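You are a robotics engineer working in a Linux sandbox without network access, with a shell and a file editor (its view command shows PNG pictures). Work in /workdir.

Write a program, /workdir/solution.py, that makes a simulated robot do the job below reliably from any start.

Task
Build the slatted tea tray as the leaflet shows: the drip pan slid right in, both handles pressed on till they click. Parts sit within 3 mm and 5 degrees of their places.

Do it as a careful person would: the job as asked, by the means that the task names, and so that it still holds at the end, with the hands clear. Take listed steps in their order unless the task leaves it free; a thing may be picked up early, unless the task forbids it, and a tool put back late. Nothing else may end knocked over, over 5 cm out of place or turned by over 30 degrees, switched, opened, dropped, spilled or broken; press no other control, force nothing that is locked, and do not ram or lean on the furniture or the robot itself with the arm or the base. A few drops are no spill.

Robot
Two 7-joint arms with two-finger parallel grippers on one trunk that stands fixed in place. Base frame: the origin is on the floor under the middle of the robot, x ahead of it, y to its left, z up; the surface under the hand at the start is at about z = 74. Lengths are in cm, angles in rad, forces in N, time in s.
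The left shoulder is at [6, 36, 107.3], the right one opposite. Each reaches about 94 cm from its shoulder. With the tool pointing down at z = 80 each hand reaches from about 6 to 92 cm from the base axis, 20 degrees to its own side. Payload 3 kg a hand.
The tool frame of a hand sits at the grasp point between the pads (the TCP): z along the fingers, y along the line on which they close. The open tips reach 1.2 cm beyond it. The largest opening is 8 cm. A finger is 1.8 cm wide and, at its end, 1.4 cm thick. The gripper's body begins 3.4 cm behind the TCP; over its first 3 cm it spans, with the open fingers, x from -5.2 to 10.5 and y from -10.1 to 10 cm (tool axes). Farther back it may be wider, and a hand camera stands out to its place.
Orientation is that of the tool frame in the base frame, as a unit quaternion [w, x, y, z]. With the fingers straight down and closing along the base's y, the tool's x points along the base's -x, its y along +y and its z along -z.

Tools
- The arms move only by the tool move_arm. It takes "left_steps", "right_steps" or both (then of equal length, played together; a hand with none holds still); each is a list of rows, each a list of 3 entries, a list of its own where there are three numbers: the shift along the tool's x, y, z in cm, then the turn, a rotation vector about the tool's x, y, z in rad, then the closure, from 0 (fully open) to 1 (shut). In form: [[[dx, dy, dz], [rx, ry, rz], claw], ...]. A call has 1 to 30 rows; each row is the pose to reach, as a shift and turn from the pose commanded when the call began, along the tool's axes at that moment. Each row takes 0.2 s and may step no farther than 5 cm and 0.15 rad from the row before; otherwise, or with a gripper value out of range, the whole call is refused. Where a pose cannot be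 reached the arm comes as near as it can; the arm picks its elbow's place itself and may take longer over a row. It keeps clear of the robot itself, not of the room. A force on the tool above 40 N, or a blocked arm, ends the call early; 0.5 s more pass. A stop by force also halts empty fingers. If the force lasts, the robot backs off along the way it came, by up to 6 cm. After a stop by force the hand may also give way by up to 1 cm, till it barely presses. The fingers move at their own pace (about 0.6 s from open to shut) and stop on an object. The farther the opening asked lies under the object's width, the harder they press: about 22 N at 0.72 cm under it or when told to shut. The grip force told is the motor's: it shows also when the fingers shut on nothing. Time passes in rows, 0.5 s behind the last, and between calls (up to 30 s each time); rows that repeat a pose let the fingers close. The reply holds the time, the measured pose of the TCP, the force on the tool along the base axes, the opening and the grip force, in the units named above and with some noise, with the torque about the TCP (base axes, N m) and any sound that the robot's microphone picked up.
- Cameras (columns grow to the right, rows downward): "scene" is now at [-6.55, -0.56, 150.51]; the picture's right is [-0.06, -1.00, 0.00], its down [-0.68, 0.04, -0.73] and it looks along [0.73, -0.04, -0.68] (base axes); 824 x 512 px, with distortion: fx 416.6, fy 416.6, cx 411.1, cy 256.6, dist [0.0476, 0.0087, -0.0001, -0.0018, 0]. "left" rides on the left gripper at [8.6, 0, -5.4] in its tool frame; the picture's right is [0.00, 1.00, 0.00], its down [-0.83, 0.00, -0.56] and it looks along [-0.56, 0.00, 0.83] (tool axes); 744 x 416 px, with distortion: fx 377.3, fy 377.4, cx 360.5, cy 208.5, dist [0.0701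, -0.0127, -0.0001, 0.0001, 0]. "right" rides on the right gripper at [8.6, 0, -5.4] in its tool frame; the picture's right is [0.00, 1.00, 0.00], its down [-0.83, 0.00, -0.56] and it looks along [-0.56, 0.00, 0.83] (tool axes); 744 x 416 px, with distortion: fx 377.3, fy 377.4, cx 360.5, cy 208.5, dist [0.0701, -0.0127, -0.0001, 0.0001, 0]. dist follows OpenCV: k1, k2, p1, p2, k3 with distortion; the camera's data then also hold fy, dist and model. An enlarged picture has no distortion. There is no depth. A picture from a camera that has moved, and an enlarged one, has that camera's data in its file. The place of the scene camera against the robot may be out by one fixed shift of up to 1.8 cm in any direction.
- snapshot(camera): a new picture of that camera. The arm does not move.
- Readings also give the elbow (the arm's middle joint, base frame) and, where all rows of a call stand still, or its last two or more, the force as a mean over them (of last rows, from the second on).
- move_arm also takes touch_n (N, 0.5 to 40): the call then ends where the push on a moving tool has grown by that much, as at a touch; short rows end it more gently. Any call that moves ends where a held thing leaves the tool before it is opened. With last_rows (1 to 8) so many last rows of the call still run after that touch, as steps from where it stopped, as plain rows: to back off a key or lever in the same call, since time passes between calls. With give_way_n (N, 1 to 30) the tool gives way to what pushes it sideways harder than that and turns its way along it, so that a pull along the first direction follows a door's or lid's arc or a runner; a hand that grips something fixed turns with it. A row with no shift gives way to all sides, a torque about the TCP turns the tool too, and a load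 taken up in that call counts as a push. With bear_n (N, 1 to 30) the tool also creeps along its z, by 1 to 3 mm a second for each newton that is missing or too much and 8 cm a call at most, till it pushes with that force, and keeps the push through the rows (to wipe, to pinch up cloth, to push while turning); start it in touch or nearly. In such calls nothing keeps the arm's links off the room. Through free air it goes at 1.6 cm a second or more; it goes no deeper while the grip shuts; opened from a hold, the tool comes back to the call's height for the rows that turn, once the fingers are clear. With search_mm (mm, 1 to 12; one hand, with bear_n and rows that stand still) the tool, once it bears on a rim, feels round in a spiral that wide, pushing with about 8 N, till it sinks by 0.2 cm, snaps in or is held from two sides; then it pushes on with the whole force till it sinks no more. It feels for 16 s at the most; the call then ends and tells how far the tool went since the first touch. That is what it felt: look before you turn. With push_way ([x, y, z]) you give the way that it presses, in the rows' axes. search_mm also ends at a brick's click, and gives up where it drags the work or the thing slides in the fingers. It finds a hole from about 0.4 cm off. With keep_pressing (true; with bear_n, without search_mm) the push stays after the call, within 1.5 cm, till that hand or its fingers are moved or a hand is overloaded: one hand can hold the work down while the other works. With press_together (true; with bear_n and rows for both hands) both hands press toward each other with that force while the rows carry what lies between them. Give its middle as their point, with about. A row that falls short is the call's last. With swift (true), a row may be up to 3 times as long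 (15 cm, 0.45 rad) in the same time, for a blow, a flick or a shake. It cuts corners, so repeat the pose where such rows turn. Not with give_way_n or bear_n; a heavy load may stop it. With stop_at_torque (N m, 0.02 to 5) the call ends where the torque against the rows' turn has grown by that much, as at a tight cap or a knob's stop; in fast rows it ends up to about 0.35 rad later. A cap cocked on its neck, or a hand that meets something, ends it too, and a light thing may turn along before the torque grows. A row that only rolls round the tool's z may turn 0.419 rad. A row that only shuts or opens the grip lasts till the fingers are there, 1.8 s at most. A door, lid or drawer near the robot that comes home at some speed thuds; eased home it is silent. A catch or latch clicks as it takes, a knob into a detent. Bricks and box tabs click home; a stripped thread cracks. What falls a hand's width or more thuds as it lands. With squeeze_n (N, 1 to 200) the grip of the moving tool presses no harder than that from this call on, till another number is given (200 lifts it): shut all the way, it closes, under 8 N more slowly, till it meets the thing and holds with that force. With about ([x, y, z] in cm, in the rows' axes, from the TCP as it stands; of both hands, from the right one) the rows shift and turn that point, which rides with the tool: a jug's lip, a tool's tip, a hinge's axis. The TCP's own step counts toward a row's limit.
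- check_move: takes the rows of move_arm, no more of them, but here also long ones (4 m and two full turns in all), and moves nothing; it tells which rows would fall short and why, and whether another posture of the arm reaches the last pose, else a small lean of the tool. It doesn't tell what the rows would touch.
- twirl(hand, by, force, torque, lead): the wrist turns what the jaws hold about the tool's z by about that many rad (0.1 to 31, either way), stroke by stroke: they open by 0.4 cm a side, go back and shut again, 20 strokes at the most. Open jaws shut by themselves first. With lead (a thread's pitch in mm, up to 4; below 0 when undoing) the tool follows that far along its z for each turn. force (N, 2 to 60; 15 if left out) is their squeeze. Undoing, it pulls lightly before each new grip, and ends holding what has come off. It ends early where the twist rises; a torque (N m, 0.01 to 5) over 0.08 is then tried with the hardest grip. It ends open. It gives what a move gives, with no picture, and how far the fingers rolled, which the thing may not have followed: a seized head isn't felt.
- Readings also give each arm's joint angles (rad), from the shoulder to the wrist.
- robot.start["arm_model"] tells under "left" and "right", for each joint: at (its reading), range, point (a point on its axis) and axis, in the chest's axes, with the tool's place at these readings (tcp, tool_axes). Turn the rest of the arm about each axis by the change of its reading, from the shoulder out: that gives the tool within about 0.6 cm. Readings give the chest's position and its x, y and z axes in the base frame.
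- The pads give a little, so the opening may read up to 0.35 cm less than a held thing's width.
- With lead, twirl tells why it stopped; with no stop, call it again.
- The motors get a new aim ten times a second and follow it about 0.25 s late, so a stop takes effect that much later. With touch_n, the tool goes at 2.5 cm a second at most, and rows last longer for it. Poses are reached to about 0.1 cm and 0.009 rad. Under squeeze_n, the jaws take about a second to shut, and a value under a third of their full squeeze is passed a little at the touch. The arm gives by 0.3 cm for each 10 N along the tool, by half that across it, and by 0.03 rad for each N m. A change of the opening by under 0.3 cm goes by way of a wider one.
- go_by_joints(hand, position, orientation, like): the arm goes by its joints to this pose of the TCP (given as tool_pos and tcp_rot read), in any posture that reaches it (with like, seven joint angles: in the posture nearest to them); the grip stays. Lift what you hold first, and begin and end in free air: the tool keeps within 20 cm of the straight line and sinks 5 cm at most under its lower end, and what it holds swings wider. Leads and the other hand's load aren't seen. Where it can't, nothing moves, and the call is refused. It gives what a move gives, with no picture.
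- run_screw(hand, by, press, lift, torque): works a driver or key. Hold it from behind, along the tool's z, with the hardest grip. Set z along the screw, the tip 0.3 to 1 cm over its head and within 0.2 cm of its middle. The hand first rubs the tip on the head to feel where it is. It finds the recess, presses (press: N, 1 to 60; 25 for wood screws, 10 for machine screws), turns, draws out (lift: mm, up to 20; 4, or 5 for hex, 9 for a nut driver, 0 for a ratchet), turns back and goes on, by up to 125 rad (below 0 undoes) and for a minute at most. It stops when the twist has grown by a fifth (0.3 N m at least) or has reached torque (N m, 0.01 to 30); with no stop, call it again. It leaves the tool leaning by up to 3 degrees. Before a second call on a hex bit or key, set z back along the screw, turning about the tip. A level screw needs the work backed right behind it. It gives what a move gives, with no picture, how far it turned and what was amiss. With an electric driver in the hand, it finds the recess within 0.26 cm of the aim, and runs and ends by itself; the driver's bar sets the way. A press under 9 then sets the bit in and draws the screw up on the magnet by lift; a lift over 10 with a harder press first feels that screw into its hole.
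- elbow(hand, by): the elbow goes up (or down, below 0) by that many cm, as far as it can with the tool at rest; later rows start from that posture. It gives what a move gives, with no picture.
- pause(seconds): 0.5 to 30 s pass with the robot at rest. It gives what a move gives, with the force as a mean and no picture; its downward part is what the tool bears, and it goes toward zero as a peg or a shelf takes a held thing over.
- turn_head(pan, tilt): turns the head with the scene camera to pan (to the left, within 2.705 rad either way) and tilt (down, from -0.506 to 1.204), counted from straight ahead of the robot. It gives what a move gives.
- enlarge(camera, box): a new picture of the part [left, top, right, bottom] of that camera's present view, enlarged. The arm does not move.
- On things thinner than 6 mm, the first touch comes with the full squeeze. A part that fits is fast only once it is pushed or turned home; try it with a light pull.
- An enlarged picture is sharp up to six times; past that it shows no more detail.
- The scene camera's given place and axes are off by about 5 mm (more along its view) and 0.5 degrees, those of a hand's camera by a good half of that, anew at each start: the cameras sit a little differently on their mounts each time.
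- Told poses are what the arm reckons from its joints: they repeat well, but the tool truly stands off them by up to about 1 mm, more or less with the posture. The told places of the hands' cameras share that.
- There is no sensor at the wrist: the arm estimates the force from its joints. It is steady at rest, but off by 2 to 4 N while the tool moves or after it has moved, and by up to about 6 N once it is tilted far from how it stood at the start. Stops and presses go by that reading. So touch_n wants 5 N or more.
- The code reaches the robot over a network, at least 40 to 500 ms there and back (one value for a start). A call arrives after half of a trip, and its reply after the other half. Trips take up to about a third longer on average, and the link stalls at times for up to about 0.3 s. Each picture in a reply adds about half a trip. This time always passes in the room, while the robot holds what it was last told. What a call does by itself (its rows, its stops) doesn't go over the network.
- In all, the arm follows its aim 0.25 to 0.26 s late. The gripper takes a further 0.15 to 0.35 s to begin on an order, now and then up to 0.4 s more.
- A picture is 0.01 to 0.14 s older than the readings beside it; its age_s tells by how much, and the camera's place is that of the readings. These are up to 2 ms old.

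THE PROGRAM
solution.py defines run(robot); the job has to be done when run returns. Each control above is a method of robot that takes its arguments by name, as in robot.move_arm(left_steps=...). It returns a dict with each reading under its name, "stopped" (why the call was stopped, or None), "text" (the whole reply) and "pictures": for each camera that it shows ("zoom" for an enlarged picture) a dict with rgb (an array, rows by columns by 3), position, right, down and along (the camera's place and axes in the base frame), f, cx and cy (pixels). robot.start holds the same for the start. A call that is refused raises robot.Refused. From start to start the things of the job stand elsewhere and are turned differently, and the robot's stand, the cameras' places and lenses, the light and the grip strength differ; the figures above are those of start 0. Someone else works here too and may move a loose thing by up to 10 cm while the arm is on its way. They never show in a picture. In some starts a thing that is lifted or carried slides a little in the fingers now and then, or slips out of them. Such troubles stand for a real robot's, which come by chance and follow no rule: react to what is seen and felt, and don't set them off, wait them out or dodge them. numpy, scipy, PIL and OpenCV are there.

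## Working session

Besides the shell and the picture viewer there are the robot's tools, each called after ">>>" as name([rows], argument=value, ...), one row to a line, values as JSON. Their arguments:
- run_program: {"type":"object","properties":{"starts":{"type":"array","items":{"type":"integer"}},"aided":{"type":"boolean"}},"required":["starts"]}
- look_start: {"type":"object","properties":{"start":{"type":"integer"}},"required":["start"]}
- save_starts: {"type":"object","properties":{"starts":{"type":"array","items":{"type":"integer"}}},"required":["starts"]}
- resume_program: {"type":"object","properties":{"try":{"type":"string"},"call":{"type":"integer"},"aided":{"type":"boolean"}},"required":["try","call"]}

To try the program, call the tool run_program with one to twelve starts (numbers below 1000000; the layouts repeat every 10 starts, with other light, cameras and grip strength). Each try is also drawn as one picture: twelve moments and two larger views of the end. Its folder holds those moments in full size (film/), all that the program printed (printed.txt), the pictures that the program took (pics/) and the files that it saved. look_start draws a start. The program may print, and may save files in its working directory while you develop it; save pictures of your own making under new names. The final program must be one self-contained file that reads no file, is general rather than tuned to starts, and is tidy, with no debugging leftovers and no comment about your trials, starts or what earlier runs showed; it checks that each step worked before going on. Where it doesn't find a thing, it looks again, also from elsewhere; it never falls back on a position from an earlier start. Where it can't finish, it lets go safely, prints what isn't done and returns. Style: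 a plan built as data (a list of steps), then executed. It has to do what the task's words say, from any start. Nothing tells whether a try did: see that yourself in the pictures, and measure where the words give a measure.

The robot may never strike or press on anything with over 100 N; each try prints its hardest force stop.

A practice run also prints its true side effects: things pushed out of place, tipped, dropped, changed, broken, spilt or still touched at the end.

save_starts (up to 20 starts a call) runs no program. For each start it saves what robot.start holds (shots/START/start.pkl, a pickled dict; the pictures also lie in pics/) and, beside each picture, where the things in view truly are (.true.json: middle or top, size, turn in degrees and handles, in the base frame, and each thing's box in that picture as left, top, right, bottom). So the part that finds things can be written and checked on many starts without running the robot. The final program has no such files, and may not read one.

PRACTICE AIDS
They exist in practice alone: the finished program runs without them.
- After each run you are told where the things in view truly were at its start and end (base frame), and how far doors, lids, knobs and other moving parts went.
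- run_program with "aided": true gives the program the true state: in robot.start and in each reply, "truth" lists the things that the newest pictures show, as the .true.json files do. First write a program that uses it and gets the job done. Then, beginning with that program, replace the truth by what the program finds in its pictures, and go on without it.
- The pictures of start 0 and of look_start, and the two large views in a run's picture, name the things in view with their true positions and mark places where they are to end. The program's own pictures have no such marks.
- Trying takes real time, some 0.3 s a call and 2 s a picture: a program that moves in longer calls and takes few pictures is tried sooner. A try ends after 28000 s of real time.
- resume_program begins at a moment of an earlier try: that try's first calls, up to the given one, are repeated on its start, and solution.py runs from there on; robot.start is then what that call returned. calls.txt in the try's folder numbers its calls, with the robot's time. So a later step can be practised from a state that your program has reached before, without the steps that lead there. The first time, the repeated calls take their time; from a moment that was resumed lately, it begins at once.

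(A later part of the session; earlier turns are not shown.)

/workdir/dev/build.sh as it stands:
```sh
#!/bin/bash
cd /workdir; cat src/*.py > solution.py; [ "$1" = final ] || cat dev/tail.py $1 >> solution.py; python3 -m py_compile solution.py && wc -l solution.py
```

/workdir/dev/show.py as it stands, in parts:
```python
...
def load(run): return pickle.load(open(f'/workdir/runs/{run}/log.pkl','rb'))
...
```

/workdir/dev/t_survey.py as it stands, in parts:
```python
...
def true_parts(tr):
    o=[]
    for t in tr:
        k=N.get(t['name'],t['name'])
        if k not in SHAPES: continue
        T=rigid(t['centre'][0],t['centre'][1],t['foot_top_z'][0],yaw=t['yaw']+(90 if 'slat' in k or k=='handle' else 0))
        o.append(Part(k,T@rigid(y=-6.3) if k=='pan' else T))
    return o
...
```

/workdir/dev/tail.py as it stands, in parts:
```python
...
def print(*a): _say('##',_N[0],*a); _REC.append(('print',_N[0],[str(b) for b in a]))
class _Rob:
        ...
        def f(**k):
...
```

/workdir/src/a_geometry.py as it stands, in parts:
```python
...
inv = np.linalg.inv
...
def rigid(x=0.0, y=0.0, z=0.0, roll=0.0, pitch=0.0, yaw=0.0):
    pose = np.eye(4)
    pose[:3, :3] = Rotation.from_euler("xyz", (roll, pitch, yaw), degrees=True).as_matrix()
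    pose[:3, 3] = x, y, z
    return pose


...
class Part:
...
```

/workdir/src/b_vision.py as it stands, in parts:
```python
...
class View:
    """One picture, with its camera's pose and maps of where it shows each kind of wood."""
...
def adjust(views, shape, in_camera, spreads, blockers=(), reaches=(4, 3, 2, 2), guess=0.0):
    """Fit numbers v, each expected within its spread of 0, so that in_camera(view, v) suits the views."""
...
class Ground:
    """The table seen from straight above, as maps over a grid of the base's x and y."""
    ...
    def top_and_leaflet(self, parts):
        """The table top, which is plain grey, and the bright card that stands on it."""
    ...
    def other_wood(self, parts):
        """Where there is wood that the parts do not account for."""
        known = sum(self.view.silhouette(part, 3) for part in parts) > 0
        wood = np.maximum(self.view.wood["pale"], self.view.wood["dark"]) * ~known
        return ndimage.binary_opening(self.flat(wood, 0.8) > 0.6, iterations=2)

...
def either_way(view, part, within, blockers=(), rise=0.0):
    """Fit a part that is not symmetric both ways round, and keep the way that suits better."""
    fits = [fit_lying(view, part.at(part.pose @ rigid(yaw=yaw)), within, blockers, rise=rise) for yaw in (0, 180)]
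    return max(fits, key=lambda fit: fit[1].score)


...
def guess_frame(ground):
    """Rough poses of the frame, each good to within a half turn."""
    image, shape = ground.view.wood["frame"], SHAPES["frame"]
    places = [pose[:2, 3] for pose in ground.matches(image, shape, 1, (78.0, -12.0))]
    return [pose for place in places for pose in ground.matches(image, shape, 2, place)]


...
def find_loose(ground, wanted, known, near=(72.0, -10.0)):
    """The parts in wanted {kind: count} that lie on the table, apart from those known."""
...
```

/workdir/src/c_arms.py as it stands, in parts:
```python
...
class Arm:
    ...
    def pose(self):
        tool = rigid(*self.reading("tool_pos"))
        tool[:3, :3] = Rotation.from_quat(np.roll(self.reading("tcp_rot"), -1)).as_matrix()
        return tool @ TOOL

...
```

```bash
cd /workdir && cat dev/t_plan.py; echo ------; cat dev/t_survey.py; echo -----; cat dev/tail.py; echo -----; cat dev/x_drop.py; ls shots | tr '\n' ' '
```

```text
import sys,time; sys.path.insert(0,'dev')
from t_survey import true_parts,load,sheet
import glob,pickle
for f in sorted(glob.glob('src/*.py')): exec(open(f).read())
np.set_printoptions(precision=1,suppress=True,linewidth=200)
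class R: Refused=KeyError
class Dry(Job):
    def survey(s): s.table=Table(s.g,s.top,s.leaflet,s.frame,s.fitted,s.loose)
    def shift(s,m):
        n=lambda p:numbers(p)[[0,1,5]].round().astype(int).tolist()
        gg=numbers(m.grip.taking)
        s.out.append(f'{m.arm.side[0].upper()}:{m.part.kind[:6]}{n(m.part.pose)}>{n(m.goal)}'+(f'g{gg[[0,1,3,4]].round().astype(int).tolist()}' if m.grip.cost else '')+f'c{m.cost:.1f}')
        s.check(m.arm,m.part,m.grip,m.goal)
        if m.part is s.table.frame: s.frame=Part('frame',m.goal)
        else: m.part.pose=m.goal
        s.survey()
    def check(s,arm,part,grip,goal):
        class A(Arm):
            pose=aim=part.pose@grip.held
            def move(a,*g,**k): a.pose=g[-1]
            def play(a,p,**k): a.pose=p[-1]
            def line(a,*r):
                a.r=r; return Arm.line(a,*r)
        a=A(s.link,arm.side,None); s.convey(a,part,grip,goal)
        pass
    def recheck(s): pass
    def rake(s,p):
        p=p[0]; s.out.append(str(next(s.table.hooks(p,s.arms),None) is not None))
        s.out.append('RAKE'); p.pose=rigid(-4,1,0)@p.pose@rigid(yaw=20); s.survey()
for k in map(int,sys.argv[1:] or range(10)):
    L={t:p for t,p,_ in load(f'004_start{k}')};tr=true_parts(L['truth']);r=R();r.start=pickle.load(open(f'shots/{k}/start.pkl','rb'))
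    j=Dry(r,PLAN);v=View(L['table']);j.g=g=Ground(v,74.);j.out=[]
    f=max([either_way(v,Part('frame',p),2.) for p in guess_frame(g)],key=lambda f:f[1].score)[0];v.pose=rigid(*(tr[0].pose-f.pose)[:3,3])@v.told
    j.top,j.leaflet=g.top_and_leaflet(tr);j.frame=tr[0];j.loose=tr[1:];j.survey();t=time.time()
    try:
      for st in PLAN:
        if st.kind=='pan': j.fetch('pan');j.stand_frame([FRAME_ROOM,PAN_ROOM],j.sliding_costs)
        else: j.stand_frame([FRAME_ROOM,FINGER_ROOM],j.laying_costs)
        p,gs=j.fetch(st.kind);j.out.append(st.kind[0].upper()+('r' if gs[0].cost else ''));j.loose.remove(p);j.done.append(st);j.survey()
    except Trouble as e: j.out.append('TROUBLE '+str(e))
    print(k,round(time.time()-t),'leaf',g.x[j.leaflet].min(),*[s.replace(' ','') for s in j.out])
if len(sys.argv)>1:
    t=j.table;print(numbers(j.frame.pose),[(p.kind,numbers(p.pose)[[0,1,5]]) for p in j.loose if p.kind in('pan','handle','bearer')])
    for g in FRONT_WALL+BACK_WALL: h=j.frame.pose@g.taking;print(j.right.slack(h),j.right.twist(h),t.clearance(carry(h,hand_points(g.opening)),j.frame))
    print(np.isfinite(j.sliding_costs(t.places(1.5,10.),True)).sum())
------
import sys,time; sys.path.insert(0,'dev')
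from show import *
exec(open('src/a_geometry.py').read()+open('src/b_vision.py').read())
np.set_printoptions(precision=2,suppress=True,linewidth=200)
N={'tea tray frame':'frame','drip pan':'pan','notched bearer':'bearer','tray handle':'handle'}
def true_parts(tr):
    o=[]
    for t in tr:
        k=N.get(t['name'],t['name'])
        if k not in SHAPES: continue
        T=rigid(t['centre'][0],t['centre'][1],t['foot_top_z'][0],yaw=t['yaw']+(90 if 'slat' in k or k=='handle' else 0))
        o.append(Part(k,T@rigid(y=-6.3) if k=='pan' else T))
    return o
def overlay(rgb,view,parts):
    im=np.ascontiguousarray(rgb[:,:,::-1])
    for p in parts:
        for u,v in np.round(Edges(view,p.shape,inv(view.pose)@p.pose,[q.solid() for q in parts if q is not p]).pixels).astype(int): im[v,u]=(0,255,0)
    return im
if __name__=='__main__':
  ims=[]
  for s in range(10):
    L={t:p for t,p,_ in load(f'004_start{s}')};tr=true_parts(L['truth']);t0=time.time()
    v=View(L['table']);g=Ground(v,74.);f,lk=max([either_way(v,Part('frame',p),2.) for p in guess_frame(g)],key=lambda f:f[1].score);t1=time.time()
    F=tr[0].pose
    sh=F[:3,3]-f.pose[:3,3];base=rigid(*sh)@v.told
    F=rigid(*F[:3,3],yaw=heading(F)+wrap(2*(heading(f.pose)-heading(F)))/2)
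    x=adjust([v],f.shape,lambda v,x:inv(rigid(*x)@base)@F,[1.5,1,1.5]);v.pose=rigid(*x)@base
    P=find_loose(g,{'pan':1,'bearer':2,'dark slat':3,'pale slat':3,'handle':2},[Part('frame',F)])
    er=[];sc=[]
    for p in P:
        q=min([q for q in tr if q.kind==p.kind],key=lambda q:apart(q.pose,p.pose));d=wrap(heading(q.pose)-heading(p.pose))
        er.append((apart(q.pose,p.pose),abs(d if p.kind=='pan' else wrap(2*d)/2)));sc.append(likeness(v,p.shape,p.pose).score)
    print(s,'frame',numbers(inv(tr[0].pose)@f.pose)[[0,1,5]],round(lk.score,2),round(likeness(v,f.shape,F).score,2),x+sh,len(P),np.max(er,0),np.round(sc,2),[round(likeness(v,p.shape,p.pose).score,2) for p in P if p.kind=='pan'],round(t1-t0,1),round(time.time()-t1,1))
    im=overlay(L['table']['rgb'],v,P+[Part('frame',F)])
    for tp in g.top_and_leaflet(P+[Part('frame',F)]):
        c=hull(np.c_[g.x[tp],g.y[tp]]);cv2.polylines(im,[v.pixels(np.c_[c,np.full(len(c),74)]).astype(np.int32)],True,(255,255,0))
    ims.append(im[60:430])
  sheet([ims[k] for k in (0,3,5,9)],2,'pics/a.png')
-----


# ======== dev recorder (not part of the final program)
import pickle as _pk, time as _tm, traceback as _tb
_LOG=open('log.txt','w'); _REC=[]; _N=[0]
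np.set_printoptions(precision=2,suppress=True,linewidth=250)
_print=print
_T0=_tm.time()
def _say(*a): _LOG.write(' '.join(str(b) for b in a)+'\n'); _LOG.flush()
def print(*a): _say('##',_N[0],*a); _REC.append(('print',_N[0],[str(b) for b in a]))
class _Rob:
    def __init__(s,r): s.r=r; s.start=r.start; s.Refused=r.Refused
    def __getattr__(s,name):
        def f(**k):
            _N[0]+=1
            try: rep=getattr(s.r,name)(**k)
            except s.Refused as e: _say(_N[0],name,'REFUSED',e); raise
            _REC.append(('call',_N[0],name,k,{a:({c:{x:y for x,y in p.items() if x!='rgb'} for c,p in b.items()} if a=='pictures' else b) for a,b in rep.items()}))
            h='left' if 'left_steps' in k or k.get('hand')=='left' else 'right'
            if name in('snapshot','enlarge'): _say(_N[0],name,k['camera'])
            else:
                T=rigid(*rep[h+'_tool_pos']);T[:3,:3]=Rotation.from_quat(np.roll(rep[h+'_tcp_rot'],-1)).as_matrix()
                extra=[l for l in rep['text'].split('\n') if l and not l.startswith(('left_','right_','time_s','chest','head','truth','right joints allow','left joints allow'))]
                _say(_N[0],h[0],name[:4],len(k.get(h+'_steps',[])),{a:b for a,b in k.items() if not a.endswith('steps') and a not in('hand','position','orientation','like')} or '',numbers(T@TOOL),'w',rep[h+'_gripper_width'],'F',rep[h+'_force'],'t',rep['time_s'],rep['stopped'] or '',*[e[:200] for e in extra if e!=rep['stopped']])
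            return rep
        return f
_View=View.__init__
def _vi(s,*a,**k): _View(s,*a,**k); s.n=_N[0]
View.__init__=_vi
_lk=likeness
def likeness(view,shape,pose,blockers=()):
    r=_lk(view,shape,pose,blockers); kind=[k if not r else (k,r) for k,v in SHAPES.items() for r in (0,*ROLLS[k]) if Part(k,None,r).shape is shape][0]
    _REC.append(('fit',view.n,kind,pose.copy(),view.pose.copy(),list(blockers),list(view.fingers),view.white,(r.edges,r.outline,r.ends,r.count)))
    if view.fingers and not _Q[0]: _say('   fit',view.n,kind,numbers(pose),np.array([r.edges,r.outline,r.ends]),r.count)
    return r
_Q=[0]; _fh=fit_held
def fit_held(v,sh,p,d):
    _Q[0]=1; n=len(_REC); r=_fh(v,sh,p,d); del _REC[n:]; _REC.append(('held',_N[0],[w.n for w in v],[k for k in SHAPES if SHAPES[k] is sh][0],p,d))
    for w in v: likeness(w,sh,w.pose@inv(v[-1].pose)@p@tilted((0,0,1.4),pitch=r[0][4])@rigid(*r[0][:4],0,r[0][5]))
    _Q[0]=0; return r
_gb=Job.get_bearings
def _gb2(s): _gb(s); _say('   bearings level %.2f'%s.level,'mount',numbers(s.right.mount),numbers(s.left.mount),'shift',np.array(s.scene_shift),'frame',numbers(s.frame.pose))
Job.get_bearings=_gb2
_sv=Job.survey
def _sv2(s):
    _sv(s); _say('   survey real %d cpu %d frame'%(_tm.time()-_T0,_tm.process_time()),numbers(s.frame.pose)[[0,1,5]],*[p.kind[:6]+(str(p.roll) if p.roll else '')+str(numbers(p.pose)[[0,1,5]].round().astype(int).tolist()).replace(' ','') for p in s.table.loose])
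    _REC.append(('state',_N[0],dict(level=s.level,shift=s.scene_shift,mount=s.right.mount,frame=s.frame.pose,done=len(s.done),whites=[a.white for a in s.arms])))
Job.survey=_sv2
_run=run
def run(robot):
    try: _run(_Rob(robot))
    except BaseException as e:
        _say(_tb.format_exc()); _print('EXC',repr(e)[:300],'at call',_N[0])
    finally:
        _pk.dump(_REC,open('rec.pkl','wb'))
        for r in _REC:
            if r[0]=='print' and not str(r[2][0]).startswith('moving'): _print(r[1],*r[2])
_as=any_side_up
def any_side_up(v,part,b=()):
    _Q[0]=1; n=len(_REC); r=_as(v,part,b); _Q[0]=0
    sc={}
    for f in _REC[n:]: sc[f[2]]=max(sc.get(f[2],0),float(f[8][0]+f[8][1]))
    likeness(v,r[0].shape,r[0].pose,b); _say('   sides',{k if isinstance(k,str) else k[1]:round(x,2) for k,x in sc.items()}); return r
-----
# open the fingers part of the way through the first carry of each step
import random as _rd
_cv=Job.convey; _dropped=set()
def _cv2(s,arm,part,grip,goal):
    step=s.pending[0]
    if sys._getframe(1).f_code.co_name=='bring' and step.name not in _dropped:
        _dropped.add(step.name); play=arm.play
        def cut(poses,**o):
            del arm.play; rng=_rd.Random(step.name+str(s.link.robot.start['right_tool_pos']))
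            near=[k for k,p in enumerate(poses) if apart(p,s.frame.pose)<rng.choice([9,12,16,16])] or [len(poses)//2]
            k=rng.choice(near if rng.random()<.8 and part.kind!='pan' else range(3,len(poses))); arm.play(poses[:k+1]); print('DROP',part.kind,numbers(inv(s.frame.pose)@arm.pose)[[0,1,2,5]].round(0)); arm.open(4.0)
            raise Trouble('the part slipped out of the fingers')
        arm.play=cut
    return _cv(s,arm,part,grip,goal)
Job.convey=_cv2
import sys
0 1 2 3 4 5 6 7 8 9 
```

```bash
cd /workdir && (time python3 dev/t_survey.py) 2>&1 | tail -20 & cd /workdir && (time python3 dev/t_plan.py) 2>&1 | cut -c1-700 | tail -30; wait
```

```text
0 frame [ 0.65  2.46 -0.24] 0.42 0.91 [ 0.16  0.63 -2.34] 11 [0.27 0.79] [0.91 0.91 0.91 0.94 0.93 0.92 0.91 0.9  0.88 0.96 0.94] [np.float64(0.91)] 1.0 3.0
1 frame [ 0.24  0.71 -0.47] 0.91 0.91 [-0.41  0.37 -0.2 ] 11 [0.2  0.65] [0.96 0.92 0.91 0.96 0.94 0.92 0.87 0.85 0.8  0.96 0.88] [np.float64(0.96)] 1.0 3.2
2 frame [-0.32  1.88 -0.86] 0.84 0.77 [-0.23  0.42 -1.39] 11 [0.31 0.8 ] [0.96 0.92 0.87 0.93 0.91 0.89 0.87 0.86 0.79 0.96 0.88] [np.float64(0.96)] 1.3 3.3
3 frame [ 0.07  2.54 -0.13] 0.62 0.91 [-0.68 -0.82 -1.63] 11 [0.38 1.02] [0.9  0.92 0.89 0.95 0.9  0.82 0.81 0.75 0.75 0.95 0.87] [np.float64(0.92)] 0.8 3.6
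4 frame [ 0.38 -2.05  0.45] 0.65 0.93 [-0.54 -0.24 -1.36] 11 [0.33 0.83] [0.96 0.92 0.91 0.96 0.94 0.94 0.9  0.84 0.84 0.95 0.92] [np.float64(0.96)] 1.0 2.8
5 frame [  -2.17    1.08 -179.36] 0.49 0.95 [-0.03  0.43 -2.17] 11 [0.43 0.91] [0.98 0.91 0.88 0.95 0.95 0.94 0.94 0.94 0.92 0.97 0.96] [np.float64(0.98)] 1.2 3.1
6 frame [0.04 0.16 0.57] 0.87 0.91 [ 0.66 -0.11 -0.74] 11 [0.64 0.77] [0.96 0.91 0.9  0.92 0.9  0.9  0.88 0.86 0.85 0.95 0.87] [np.float64(0.96)] 0.7 3.1
7 frame [-0.27  1.33 -0.69] 0.89 0.9 [-0.66 -0.34 -0.59] 11 [0.28 0.64] [0.91 0.91 0.92 0.94 0.91 0.89 0.85 0.85 0.75 0.97 0.93] [np.float64(0.92)] 1.4 3.0
8 frame [0.62 0.44 0.51] 0.91 0.91 [-0.17  0.6  -0.22] 11 [0.45 1.16] [0.91 0.88 0.93 0.87 0.91 0.89 0.89 0.84 0.84 0.95 0.92] [np.float64(0.87)] 1.0 3.1
9 frame [-0.55 -1.03 -0.55] 0.88 0.91 [-0.13  0.27 -0.85] 11 [0.39 0.71] [0.91 0.87 0.93 0.9  0.83 0.88 0.86 0.84 0.81 0.96 0.96] [np.float64(0.83)] 1.1 3.3

real	0m44.243s
user	0m46.403s
sys	0m0.307s
0 13 leaf 95.75 R:pan[87,-43,93]>[79,-38,150]g[8,6,0,0]c1.5 R:handle[58,-2,107]>[60,17,120]c0.7 R:handle[66,-8,42]>[66,4,0]c0.9 P R:bearer[78,-28,168]>[56,-22,90]g[0,0,-9,0]c2.4 R:frame[82,-10,-89]>[78,-28,-100]c1.5 Br B L:darks[83,19,169]>[61,-13,135]g[0,0,0,0]c1.7 D L:darks[83,14,-173]>[64,-14,-165]g[2,0,0,0]c1.9 D L:darks[82,6,5]>[67,-14,30]g[-2,0,0,-10]c2.2 D P L:pales[61,25,127]>[61,-14,120]g[0,0,0,0]c1.6 P L:pales[70,22,-98]>[56,-14,-90]g[0,0,0,0]c1.6 P H H
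1 8 leaf 95.25 R:frame[80,-7,-102]>[80,-7,0]c1.4 P R:frame[80,-7,0]>[76,-26,100]c1.6 Br Br L:darks[83,13,-11]>[76,-2,-15]g[-2,0,0,0]c0.6 D L:darks[84,8,-6]>[76,-2,0]g[0,0,0,18]c1.2 D L:darks[93,20,-16]>[76,-2,-15]g[-3,0,0,26]c2.3 D P L:pales[69,20,-3]>[66,14,0]g[0,0,0,0]c0.3 P L:pales[77,26,156]>[74,-2,150]g[0,0,0,0]c0.5 P H H
2 9 leaf 95.5 R:pan[81,-31,-171]>[79,-32,180]g[0,15,0,0]c1.1 R:frame[81,-9,-111]>[80,-8,0]c1.4 P R:frame[80,-8,0]>[79,-28,-80]c1.9 Br Br L:darks[84,14,0]>[74,-2,60]g[-2,0,0,0]c0.8 D L:darks[85,10,4]>[78,-7,0]g[0,0,0,18]c1.4 D True RAKE True RAKE L:darks[84,25,-72]>[73,-6,-75]g[-2,0,0,0]c0.9 D P P L:pales[66,30,-75]>[73,-4,-75]g[0,0,0,0]c0.5 P H H
3 9 leaf 96.25 R:frame[81,-14,-81]>[82,-12,0]c1.4 P R:bearer[69,-24,91]>[62,-40,120]g[0,0,0,-10]c1.4 R:frame[82,-12,0]>[78,-22,-60]c1.7 Br B L:darks[82,9,157]>[72,4,-150]g[2,0,0,0]c1.0 D L:darks[80,20,-63]>[72,4,-150]g[0,0,0,0]c0.9 D L:darks[84,1,-5]>[73,0,15]g[-4,0,0,-10]c1.6 D P P P H R:handle[65,-6,-3]>[64,-4,15]g[0,0,0,-18]c1.0 H
4 7 leaf 96.0 R:frame[80,-10,78]>[80,-18,0]c2.1 P R:frame[80,-18,0]>[79,-36,70]c2.8 Br Br L:darks[82,12,11]>[74,-1,15]g[-2,0,0,0]c0.5 D L:darks[83,6,-4]>[76,-2,0]g[0,0,0,-10]c0.7 D L:darks[90,24,161]>[76,-2,165]g[4,0,0,-10]c1.9 D P L:pales[68,20,4]>[64,16,0]g[0,0,0,0]c0.1 P L:pales[71,25,-15]>[66,14,15]g[0,0,0,0]c0.3 P H H
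5 7 leaf 97.25 R:pan[84,-38,-162]>[80,-38,180]c0.2 R:bearer[77,-30,3]>[58,18,90]g[0,0,9,0]c3.5 R:frame[80,-16,-177]>[78,-14,-10]c1.8 P R:frame[78,-14,-10]>[76,-22,80]c1.5 Br B L:darks[81,14,-25]>[67,-6,-15]g[-2,0,0,0]c1.5 D L:darks[93,22,-21]>[68,-6,0]g[-4,0,0,-18]c3.2 D True RAKE L:darks[81,0,48]>[66,-6,-15]g[-6,0,9,0]c3.2 D P P L:pales[76,26,-9]>[68,-6,0]g[0,0,0,-10]c1.7 P H H
6 6 leaf 95.25 R:frame[80,-12,-89]>[80,-12,0]c1.4 P R:frame[80,-12,0]>[78,-32,70]c2.2 Br Br L:darks[81,11,29]>[74,-1,60]c0.4 D L:darks[81,30,-68]>[73,-4,-75]g[0,0,0,0]c0.5 D L:darks[87,20,177]>[76,-2,150]g[4,0,0,0]c1.4 D P P L:pales[70,21,-141]>[73,-4,-90]g[0,0,0,0]c0.5 P H H
7 7 leaf 96.0 R:bearer[67,-29,-97]>[61,-26,-75]g[0,0,9,0]c1.3 R:frame[82,-19,-93]>[80,-19,-10]c2.3 P R:frame[80,-19,-10]>[76,-26,100]c1.5 Br Br L:darks[80,13,70]>[62,14,45]g[0,0,0,0]c0.9 D R:darks[86,-3,-6]>[78,-6,-60]g[-6,0,0,-10]c2.6 D L:darks[86,3,-8]>[76,-6,-75]g[-2,0,0,-18]c2.4 D P L:pales[71,15,-113]>[66,14,-150]g[0,0,0,0]c0.1 P P Hr H
8 7 leaf 95.5 R:handle[66,-15,150]>[61,-12,135]c0.8 R:frame[80,-14,-92]>[79,-13,-10]c1.4 P R:frame[79,-13,-10]>[76,-25,90]c1.5 Br Br L:darks[77,18,133]>[73,-4,105]g[0,0,0,0]c1.1 D R:darks[82,0,3]>[76,-4,-45]g[0,0,0,18]c1.6 D L:darks[87,8,-22]>[73,-4,-75]g[-2,0,0,-18]c2.5 D P P L:pales[70,20,92]>[73,-4,105]g[0,0,0,0]c0.8 P H H
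9 6 leaf 95.5 R:frame[80,-11,99]>[80,-18,0]c2.2 P R:frame[80,-18,0]>[79,-28,80]c1.8 Br B L:darks[75,5,9]>[74,-1,60]g[0,0,0,0]c0.1 D L:darks[80,23,-107]>[72,-6,-120]g[0,0,0,0]c0.8 D L:darks[82,11,1]>[76,-6,-45]g[0,0,0,-10]c1.0 D P L:pales[68,16,-6]>[64,16,0]g[0,0,0,0]c0.2 P L:pales[68,21,-4]>[73,-4,45]g[0,0,0,0]c0.9 P H H

real	1m29.399s
user	1m26.850s
sys	0m10.488s
```

```bash
cd /workdir && cat > dev/t_unknown.py <<'E'
import sys; sys.path.insert(0,'dev')
from t_survey import *
ims=[]
for s in range(10):
    L={t:p for t,p,_ in load(f'004_start{s}')};tr=true_parts(L['truth'])
    v=View(L['table']);g=Ground(v,74.);f,lk=max([either_way(v,Part('frame',p),2.) for p in guess_frame(g)],key=lambda f:f[1].score)
    F=tr[0].pose; sh=F[:3,3]-f.pose[:3,3];base=rigid(*sh)@v.told
    x=adjust([v],f.shape,lambda v,x:inv(rigid(*x)@base)@F,[1.5,1,1.5]);v.pose=rigid(*x)@base
    P=find_loose(g,{'pan':1,'bearer':2,'dark slat':3,'pale slat':3,'handle':2},[Part('frame',F)])+[Part('frame',F)]
    top,leaf=g.top_and_leaflet(P); u=g.other_wood(P)&top
    lab,n=ndimage.label(u)
    print(s,[(int((lab==k).sum()/16),g.x[lab==k].mean().round().item(),g.y[lab==k].mean().round().item()) for k in range(1,n+1)])
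E
python3 dev/t_unknown.py; dev/build.sh
```

```text
0 [(9, 99.0, -6.0), (10, 100.0, 5.0), (9, 102.0, -16.0), (1, 101.0, -9.0), (0, 101.0, -25.0), (1, 102.0, -7.0), (3, 102.0, -29.0), (2, 102.0, -27.0), (0, 102.0, -20.0), (2, 102.0, -32.0), (1, 103.0, -5.0)]
1 [(10, 100.0, -4.0), (10, 101.0, 7.0), (5, 100.0, -27.0), (7, 102.0, -15.0), (1, 101.0, -7.0), (2, 103.0, -30.0), (2, 103.0, -27.0), (2, 103.0, -25.0), (1, 102.0, -5.0), (1, 103.0, -3.0)]
2 [(10, 100.0, -4.0), (1, 99.0, -26.0), (10, 101.0, 7.0), (7, 103.0, -15.0), (1, 102.0, -7.0), (2, 103.0, -27.0), (1, 102.0, -5.0), (2, 103.0, -30.0), (2, 103.0, -25.0), (1, 103.0, -3.0)]
3 [(11, 100.0, -9.0), (10, 101.0, 2.0), (0, 100.0, -34.0), (4, 100.0, -30.0), (0, 102.0, -28.0), (7, 103.0, -21.0), (2, 102.0, -12.0), (2, 103.0, -35.0), (2, 103.0, -32.0), (1, 103.0, -30.0), (0, 103.0, -10.0), (0, 103.0, -8.0)]
4 [(10, 100.0, 0.0), (10, 100.0, 11.0), (1, 100.0, -21.0), (1, 102.0, -3.0), (7, 103.0, -11.0), (1, 102.0, -1.0), (1, 103.0, -23.0), (1, 103.0, -21.0), (1, 103.0, 1.0), (0, 103.0, -26.0)]
5 [(10, 100.0, 2.0), (10, 101.0, 12.0), (1, 100.0, -18.0), (6, 103.0, -10.0), (1, 102.0, -2.0), (0, 102.0, -18.0), (1, 103.0, 0.0), (1, 103.0, -22.0), (1, 103.0, -24.0), (1, 103.0, -19.0)]
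6 [(10, 99.0, -1.0), (9, 99.0, 10.0), (0, 100.0, -23.0), (1, 100.0, -20.0), (0, 100.0, -26.0), (1, 101.0, -4.0), (8, 102.0, -11.0), (1, 102.0, -2.0), (0, 102.0, -20.0), (1, 103.0, 0.0), (2, 103.0, -24.0), (2, 103.0, -21.0), (1, 103.0, -26.0)]
7 [(11, 100.0, -14.0), (1, 99.0, -36.0), (10, 101.0, -4.0), (1, 100.0, -39.0), (0, 100.0, -33.0), (7, 102.0, -26.0), (2, 102.0, -18.0), (1, 102.0, -15.0), (3, 103.0, -41.0), (2, 103.0, -38.0), (2, 103.0, -35.0), (0, 103.0, -14.0)]
8 [(9, 99.0, -14.0), (9, 100.0, -4.0), (0, 100.0, -36.0), (0, 100.0, -34.0), (1, 100.0, -38.0), (1, 101.0, -18.0), (8, 102.0, -25.0), (0, 102.0, -16.0), (1, 103.0, -14.0), (2, 103.0, -35.0), (1, 103.0, -38.0), (1, 103.0, -40.0)]
9 [(1, 81.0, -47.0), (9, 100.0, -4.0), (10, 101.0, 7.0), (3, 100.0, -27.0), (0, 100.0, -24.0), (8, 103.0, -15.0), (2, 102.0, -7.0), (1, 102.0, -5.0), (2, 103.0, -30.0), (2, 103.0, -27.0), (2, 103.0, -25.0)]
1856 solution.py
```

>>> run_program(starts=[60,63,64,65,66,67,69,70])

```text
start 60: the program ran to its end; ended at 666 s after 373 calls; force stops 0; side effects: none; picture: runs/021_start60/film.png
truly, at the start (base frame, cm): tea tray frame middle [81.6, -9.5, 77.1], turned -89.0 degrees; drip pan middle [80.8, -42.9, 75.3], turned 93.0 degrees; notched bearer middle [61.2, -31.4, 74.9], turned -93.0 degrees; notched bearer middle [77.8, -28.1, 74.9], turned 168.0 degrees; dark slat middle [82.3, 5.6, 74.8], turned -85.0 degrees; pale slat middle [67.1, 8.2, 74.8], turned 90.0 degrees; dark slat middle [82.8, 14.5, 74.8], turned 97.0 degrees; pale slat middle [69.9, 21.9, 74.8], turned 172.0 degrees; dark slat middle [82.7, 19.4, 74.8], turned 79.0 degrees; pale slat middle [61.2, 24.6, 74.8], turned 37.0 degrees; tray handle middle [58.1, -1.9,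 75.5], turned 17.0 degrees; tray handle middle [66.4, -7.7, 75.5], turned -48.0 degrees; needle case middle [58.0, 45.5, 72.9], turned -85.0 degrees; wax tin middle [66.0, 46.5, 73.0], turned -90.0 degrees; reel middle [75.0, 47.0, 73.2], turned -90.0 degrees; kit box inner wall middle [66.0, 56.9, 72.1], turned to -0.0 degrees (shut 90.0, open 0.0)
truly, at the end (base frame, cm): tea tray frame middle [75.9, -22.3, 77.1], turned 120.0 degrees; drip pan middle [77.9, -21.1, 75.8], turned 120.0 degrees; notched bearer middle [72.3, -24.4, 77.5], turned -60.0 degrees; notched bearer middle [79.6, -20.2, 77.5], turned -60.0 degrees; dark slat middle [73.8, -18.7, 78.5], turned -60.0 degrees; pale slat middle [78.0, -26.0, 78.5], turned 120.0 degrees; dark slat middle [76.7, -23.6, 78.5], turned 120.0 degrees; pale slat middle [72.4, -16.3, 78.5], turned 120.0 degrees; dark slat middle [79.4, -28.4, 78.5], turned 120.0 degrees; pale slat middle [75.2, -21.2, 78.5], turned -60.0 degrees; tray handle middle [71.0, -13.8, 80.8], turned 120.0 degrees; tray handle middle [80.8, -30.8, 80.8], turned -60.0 degrees
truly, parts that move: kit box inner wall turns from 90 (shut) to 0 (open) degrees: -0 at the start, -0 to -0 on the way, -0 at the end
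373 The tray is built.

start 63: the program ran to its end; ended at 581 s after 319 calls; force stops 0; side effects: none; picture: runs/021_start63/film.png
truly, at the start (base frame, cm): tea tray frame middle [81.0, -14.0, 77.1], turned -81.0 degrees; drip pan middle [82.8, -40.6, 75.3], turned -93.0 degrees; notched bearer middle [60.6, -24.2, 74.9], turned 116.0 degrees; notched bearer middle [68.9, -24.0, 74.9], turned 91.0 degrees; dark slat middle [84.3, 1.1, 74.8], turned -95.0 degrees; pale slat middle [60.2, 1.6, 74.8], turned -47.0 degrees; dark slat middle [82.4, 9.2, 74.8], turned 67.0 degrees; pale slat middle [64.4, 9.9, 74.8], turned -96.0 degrees; dark slat middle [80.3, 20.5, 74.8], turned -153.0 degrees; pale slat middle [63.4, 17.7, 74.8], turned -127.0 degrees; tray handle middle [64.8, -6.4, 75.5], turned -93.0 degrees; tray handle middle [60.5, -12.4, 75.5], turned -83.0 degrees; needle case middle [58.0, 40.5, 72.9], turned -85.0 degrees; wax tin middle [66.0, 41.5, 73.0], turned -90.0 degrees; reel middle [75.0, 42.0, 73.2], turned -90.0 degrees; kit box inner wall middle [66.0, 51.9, 72.1], turned to -0.0 degrees (shut 90.0, open 0.0)
truly, at the end (base frame, cm): tea tray frame middle [75.8, -25.1, 77.1], turned 111.0 degrees; drip pan middle [78.0, -24.3, 75.8], turned 111.0 degrees; notched bearer middle [71.8, -26.6, 77.5], turned 111.0 degrees; notched bearer middle [79.7, -23.6, 77.5], turned 111.0 degrees; dark slat middle [74.2, -21.2, 78.5], turned -69.0 degrees; pale slat middle [77.3, -29.0, 78.5], turned -69.0 degrees; dark slat middle [76.3, -26.4, 78.5], turned 110.0 degrees; pale slat middle [75.3, -23.8, 78.5], turned -70.0 degrees; dark slat middle [78.3, -31.6, 78.5], turned -70.0 degrees; pale slat middle [73.3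, -18.5, 78.5], turned 111.0 degrees; tray handle middle [72.3, -15.9, 80.8], turned -69.0 degrees; tray handle middle [79.3, -34.3, 80.8], turned -69.0 degrees
truly, parts that move: kit box inner wall turns from 90 (shut) to 0 (open) degrees: -0 at the start, -0 to -0 on the way, -0 at the end
319 The tray is built.

start 64: the program ran to its end; ended at 608 s after 350 calls; force stops 0; side effects: none; picture: runs/021_start64/film.png
truly, at the start (base frame, cm): tea tray frame middle [80.1, -10.1, 77.1], turned 78.0 degrees; drip pan middle [83.4, -39.3, 75.3], turned -88.0 degrees; notched bearer middle [59.4, -34.8, 74.9], turned -77.0 degrees; notched bearer middle [66.4, -19.9, 74.9], turned -85.0 degrees; dark slat middle [82.7, 6.5, 74.8], turned -94.0 degrees; pale slat middle [64.5, 8.0, 74.8], turned -77.0 degrees; dark slat middle [81.7, 12.3, 74.8], turned -79.0 degrees; pale slat middle [67.9, 19.7, 74.8], turned -86.0 degrees; dark slat middle [90.2, 23.9, 74.8], turned 71.0 degrees; pale slat middle [71.4, 25.3, 74.8], turned -105.0 degrees; tray handle middle [62.2, 2.3, 75.5], turned -80.0 degrees; tray handle middle [58.1, -4.2, 75.5], turned 117.0 degrees; needle case middle [58.0, 45.5, 72.9], turned -85.0 degrees; wax tin middle [66.0, 46.5, 73.0], turned -90.0 degrees; reel middle [75.0, 47.0, 73.2], turned -90.0 degrees; kit box inner wall middle [66.0, 56.9, 72.1], turned to -0.0 degrees (shut 90.0, open 0.0)
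truly, at the end (base frame, cm): tea tray frame middle [78.0, -35.5, 77.1], turned 70.0 degrees; drip pan middle [80.3, -36.4, 75.8], turned 70.0 degrees; notched bearer middle [74.1, -34.0, 77.5], turned -110.0 degrees; notched bearer middle [82.0, -37.0, 77.5], turned -110.0 degrees; dark slat middle [77.6, -36.8, 78.5], turned -111.0 degrees; pale slat middle [76.5, -39.4, 78.5], turned -110.0 degrees; dark slat middle [75.6, -42.0, 78.5], turned -110.0 degrees; pale slat middle [78.4, -34.2, 78.5], turned -110.0 degrees; dark slat middle [79.4, -31.6, 78.5], turned 69.0 degrees; pale slat middle [80.4, -28.9, 78.5], turned -111.0 degrees; tray handle middle [81.4, -26.2, 80.8], turned -110.0 degrees; tray handle middle [74.6, -44.7, 80.8], turned 70.0 degrees
truly, parts that move: kit box inner wall turns from 90 (shut) to 0 (open) degrees: -0 at the start, -0 to -0 on the way, -0 at the end
206 dark slat in notch 5: the fingers shut to 0.00 cm on what should be 1.3 cm wide
350 The tray is built.

start 65: the program ran to its end; ended at 826 s after 434 calls; force stops 0; side effects: none; picture: runs/021_start65/film.png
truly, at the start (base frame, cm): tea tray frame middle [80.3, -16.2, 77.1], turned -177.0 degrees; drip pan middle [85.5, -44.2, 75.3], turned -162.0 degrees; notched bearer middle [59.9, -31.3, 74.9], turned -85.0 degrees; notched bearer middle [77.2, -30.2, 74.9], turned 3.0 degrees; dark slat middle [84.6, -1.4, 74.8], turned -62.0 degrees; pale slat middle [70.6, 4.9, 74.8], turned 3.0 degrees; dark slat middle [80.8, 13.6, 74.8], turned -115.0 degrees; pale slat middle [63.9, 10.3, 74.8], turned -159.0 degrees; dark slat middle [93.1, 22.1, 74.8], turned -111.0 degrees; pale slat middle [75.6, 25.9, 74.8], turned -99.0 degrees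; tray handle middle [61.5, 1.1, 75.5], turned -88.0 degrees; tray handle middle [60.5, -11.9, 75.5], turned 30.0 degrees; needle case middle [58.0, 45.5, 72.9], turned -85.0 degrees; wax tin middle [66.0, 46.5, 73.0], turned -90.0 degrees
truly, at the end (base frame, cm): tea tray frame middle [75.2, -22.0, 77.1], turned 81.0 degrees; drip pan middle [77.6, -22.5, 75.8], turned 81.0 degrees; notched bearer middle [71.1, -21.4, 77.5], turned -99.0 degrees; notched bearer middle [79.3, -22.8, 77.5], turned 81.0 degrees; dark slat middle [75.8, -17.9, 78.5], turned -99.0 degrees; pale slat middle [74.4, -26.2, 78.5], turned -99.0 degrees; dark slat middle [74.0, -29.0, 78.5], turned -100.0 degrees; pale slat middle [75.3, -20.7, 78.5], turned 81.0 degrees; dark slat middle [74.9, -23.5, 78.5], turned -99.0 degrees; pale slat middle [76.3, -15.2, 78.5], turned -99.0 degrees; tray handle middle [76.7, -12.3, 80.8], turned -99.0 degrees; tray handle middle [73.6, -31.8, 80.8], turned -99.0 degrees
truly, parts that move: kit box inner wall turns from 90 (shut) to 0 (open) degrees: -0 at the start, -0 to -0 on the way, -0 at the end
251 pale slat in notch 2: the part slipped out of the fingers
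267 taking up the stray pale slat
271 pale slat in notch 2: the fingers shut to 0.00 cm on what should be 1.7 cm wide
288 taking up the stray pale slat
292 pale slat in notch 2: the fingers shut to 0.00 cm on what should be 1.7 cm wide
308 taking up the stray pale slat
434 The tray is built.

start 66: the program ran to its end; ended at 614 s after 330 calls; force stops 0; side effects: none; picture: runs/021_start66/film.png
truly, at the start (base frame, cm): tea tray frame middle [79.8, -12.4, 77.1], turned -89.0 degrees; drip pan middle [82.0, -37.0, 75.3], turned -86.0 degrees; notched bearer middle [60.5, -28.3, 74.9], turned 96.0 degrees; notched bearer middle [66.2, -19.0, 74.9], turned -95.0 degrees; dark slat middle [80.9, 10.7, 74.8], turned -61.0 degrees; pale slat middle [63.9, 5.9, 74.8], turned -74.0 degrees; dark slat middle [87.1, 19.9, 74.8], turned 87.0 degrees; pale slat middle [65.3, 11.4, 74.8], turned -98.0 degrees; dark slat middle [81.1, 30.5, 74.8], turned -158.0 degrees; pale slat middle [69.7, 21.0, 74.8], turned 129.0 degrees; tray handle middle [63.4, -1.4, 75.5], turned 52.0 degrees; tray handle middle [58.5, -7.8, 75.5], turned 97.0 degrees; needle case middle [58.0, 45.5, 72.9], turned -85.0 degrees; wax tin middle [66.0, 46.5, 73.0], turned -90.0 degrees; reel middle [75.0, 47.0, 73.2], turned -90.0 degrees
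truly, at the end (base frame, cm): tea tray frame middle [77.1, -32.7, 77.1], turned 71.0 degrees; drip pan middle [79.2, -33.5, 75.8], turned 71.0 degrees; notched bearer middle [73.1, -31.3, 77.5], turned 71.0 degrees; notched bearer middle [81.0, -34.1, 77.5], turned -109.0 degrees; dark slat middle [74.7, -39.4, 78.5], turned -109.0 degrees; pale slat middle [75.6, -36.7, 78.5], turned -109.0 degrees; dark slat middle [78.5, -28.8, 78.5], turned 70.0 degrees; pale slat middle [77.4, -31.4, 78.5], turned -110.0 degrees; dark slat middle [76.6, -34.1, 78.5], turned 71.0 degrees; pale slat middle [79.4, -26.1, 78.5], turned 70.0 degrees; tray handle middle [80.3, -23.4, 80.8], turned -110.0 degrees; tray handle middle [73.8, -42.0, 80.8], turned 70.0 degrees
truly, parts that move: kit box inner wall turns from 90 (shut) to 0 (open) degrees: -0 at the start, -0 to -0 on the way, -0 at the end
171 dark slat in notch 3: the right hand did not get there (stopped in row 5 (right hand): the force on the tool changed by as much as was asked; the commanded pose now lies on the row's line, as far along as the tool got)
330 The tray is built.

start 67: the program ran to its end; ended at 602 s after 340 calls; force stops 0; side effects: none; picture: runs/021_start67/film.png
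truly, at the start (base frame, cm): tea tray frame middle [81.7, -19.0, 77.1], turned -93.0 degrees; drip pan middle [82.8, -45.5, 75.3], turned -97.0 degrees; notched bearer middle [60.0, -40.2, 74.9], turned 108.0 degrees; notched bearer middle [66.9, -28.7, 74.9], turned -97.0 degrees; dark slat middle [85.5, -3.4, 74.8], turned -96.0 degrees; pale slat middle [63.0, -0.3, 74.8], turned -102.0 degrees; dark slat middle [85.8, 2.8, 74.8], turned -98.0 degrees; pale slat middle [68.6, 5.6, 74.8], turned -89.0 degrees; dark slat middle [80.3, 13.0, 74.8], turned -20.0 degrees; pale slat middle [70.9, 14.8, 74.8], turned 157.0 degrees; tray handle middle [61.2, -11.6, 75.5], turned -95.0 degrees; tray handle middle [68.7, -8.1, 75.5], turned -21.0 degrees; needle case middle [58.0, 35.5, 72.9], turned -85.0 degrees; wax tin middle [66.0, 36.5, 73.0], turned -90.0 degrees; reel middle [75.0, 37.0, 73.2], turned -90.0 degrees
truly, at the end (base frame, cm): tea tray frame middle [75.8, -28.1, 77.1], turned 90.0 degrees; drip pan middle [78.1, -28.1, 75.8], turned 90.0 degrees; notched bearer middle [80.0, -28.2, 77.5], turned 90.0 degrees; notched bearer middle [71.6, -28.1, 77.5], turned -90.0 degrees; dark slat middle [75.8, -29.5, 78.5], turned -90.0 degrees; pale slat middle [75.7, -32.3, 78.5], turned -90.0 degrees; dark slat middle [75.7, -23.9, 78.5], turned -90.0 degrees; pale slat middle [75.7, -26.7, 78.5], turned -90.0 degrees; dark slat middle [75.7, -35.2, 78.5], turned -90.0 degrees; pale slat middle [75.8, -21.1, 78.5], turned 89.0 degrees; tray handle middle [75.8, -18.3, 80.8], turned -90.0 degrees; tray handle middle [75.7, -38.0, 80.8], turned -90.0 degrees
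truly, parts that move: kit box inner wall turns from 90 (shut) to 0 (open) degrees: -0 at the start, -0 to -0 on the way, -0 at the end
139 dark slat in notch 1: the part slipped out of the fingers
340 The tray is built.

start 69: the program ran to its end; ended at 605 s after 336 calls; force stops 0; side effects: none; picture: runs/021_start69/film.png
truly, at the start (base frame, cm): tea tray frame middle [80.4, -10.9, 77.1], turned 99.0 degrees; drip pan middle [82.1, -37.9, 75.3], turned -10.0 degrees; notched bearer middle [58.9, -30.0, 74.9], turned 80.0 degrees; notched bearer middle [65.9, -24.5, 74.9], turned -100.0 degrees; dark slat middle [74.9, 4.6, 74.8], turned -81.0 degrees; pale slat middle [66.5, 9.0, 74.8], turned -91.0 degrees; dark slat middle [82.0, 10.9, 74.8], turned -89.0 degrees; pale slat middle [67.7, 15.9, 74.8], turned -96.0 degrees; dark slat middle [80.0, 22.7, 74.8], turned 163.0 degrees; pale slat middle [67.9, 21.4, 74.8], turned -94.0 degrees; tray handle middle [63.9, 2.2, 75.5], turned -144.0 degrees; tray handle middle [62.8, -6.2, 75.5], turned -57.0 degrees; needle case middle [58.0, 45.5, 72.9], turned -85.0 degrees
truly, at the end (base frame, cm): tea tray frame middle [78.7, -28.0, 77.1], turned 81.0 degrees; drip pan middle [81.0, -28.5, 75.8], turned 81.0 degrees; notched bearer middle [82.9, -28.7, 77.5], turned 81.0 degrees; notched bearer middle [74.6, -27.3, 77.5], turned -100.0 degrees; dark slat middle [77.6, -34.9, 78.5], turned -99.0 degrees; pale slat middle [78.1, -32.2, 78.5], turned -99.0 degrees; dark slat middle [79.4, -23.9, 78.5], turned 80.0 degrees; pale slat middle [78.9, -26.6, 78.5], turned -100.0 degrees; dark slat middle [78.5, -29.5, 78.5], turned 81.0 degrees; pale slat middle [79.9, -21.2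, 78.5], turned -99.0 degrees; tray handle middle [80.4, -18.3, 80.8], turned 81.0 degrees; tray handle middle [77.1, -37.7, 80.8], turned -100.0 degrees
truly, parts that move: kit box inner wall turns from 90 (shut) to 0 (open) degrees: -0 at the start, -0 to -0 on the way, -0 at the end
336 The tray is built.

start 70: the program ran to its end; ended at 742 s after 381 calls; force stops 0; side effects: none; picture: runs/021_start70/film.png
truly, at the start (base frame, cm): tea tray frame middle [81.6, -9.5, 77.1], turned -89.0 degrees; drip pan middle [80.8, -42.9, 75.3], turned 93.0 degrees; notched bearer middle [61.2, -31.4, 74.9], turned -93.0 degrees; notched bearer middle [77.8, -28.1, 74.9], turned 168.0 degrees; dark slat middle [82.3, 5.6, 74.8], turned -85.0 degrees; pale slat middle [67.1, 8.2, 74.8], turned 90.0 degrees; dark slat middle [82.8, 14.5, 74.8], turned 97.0 degrees; pale slat middle [69.9, 21.9, 74.8], turned 172.0 degrees; dark slat middle [82.7, 19.4, 74.8], turned 79.0 degrees; pale slat middle [61.2, 24.6, 74.8], turned 37.0 degrees; tray handle middle [58.1, -1.9, 75.5], turned 17.0 degrees; tray handle middle [66.4, -7.7, 75.5], turned -48.0 degrees; needle case middle [58.0, 45.5, 72.9], turned -85.0 degrees
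truly, at the end (base frame, cm): tea tray frame middle [76.8, -28.3, 77.1], turned -90.0 degrees; drip pan middle [74.5, -28.4, 75.8], turned -90.0 degrees; notched bearer middle [81.0, -28.3, 77.5], turned -90.0 degrees; notched bearer middle [72.6, -28.4, 77.5], turned -90.0 degrees; dark slat middle [76.8, -32.6, 78.5], turned -89.0 degrees; pale slat middle [76.7, -24.2, 78.5], turned 91.0 degrees; dark slat middle [76.8, -27.0, 78.5], turned 91.0 degrees; pale slat middle [76.7, -29.7, 78.5], turned 91.0 degrees; dark slat middle [76.8, -21.3, 78.5], turned 90.0 degrees; pale slat middle [76.8, -35.3, 78.5], turned -89.0 degrees; tray handle middle [76.9, -38.1, 80.8], turned -89.0 degrees; tray handle middle [76.7, -18.4, 80.8], turned -89.0 degrees
truly, parts that move: kit box inner wall turns from 90 (shut) to 0 (open) degrees: -0 at the start, -0 to -0 on the way, -0 at the end
279 pale slat in notch 4: the pale slat is no longer where it was
381 The tray is built.
```

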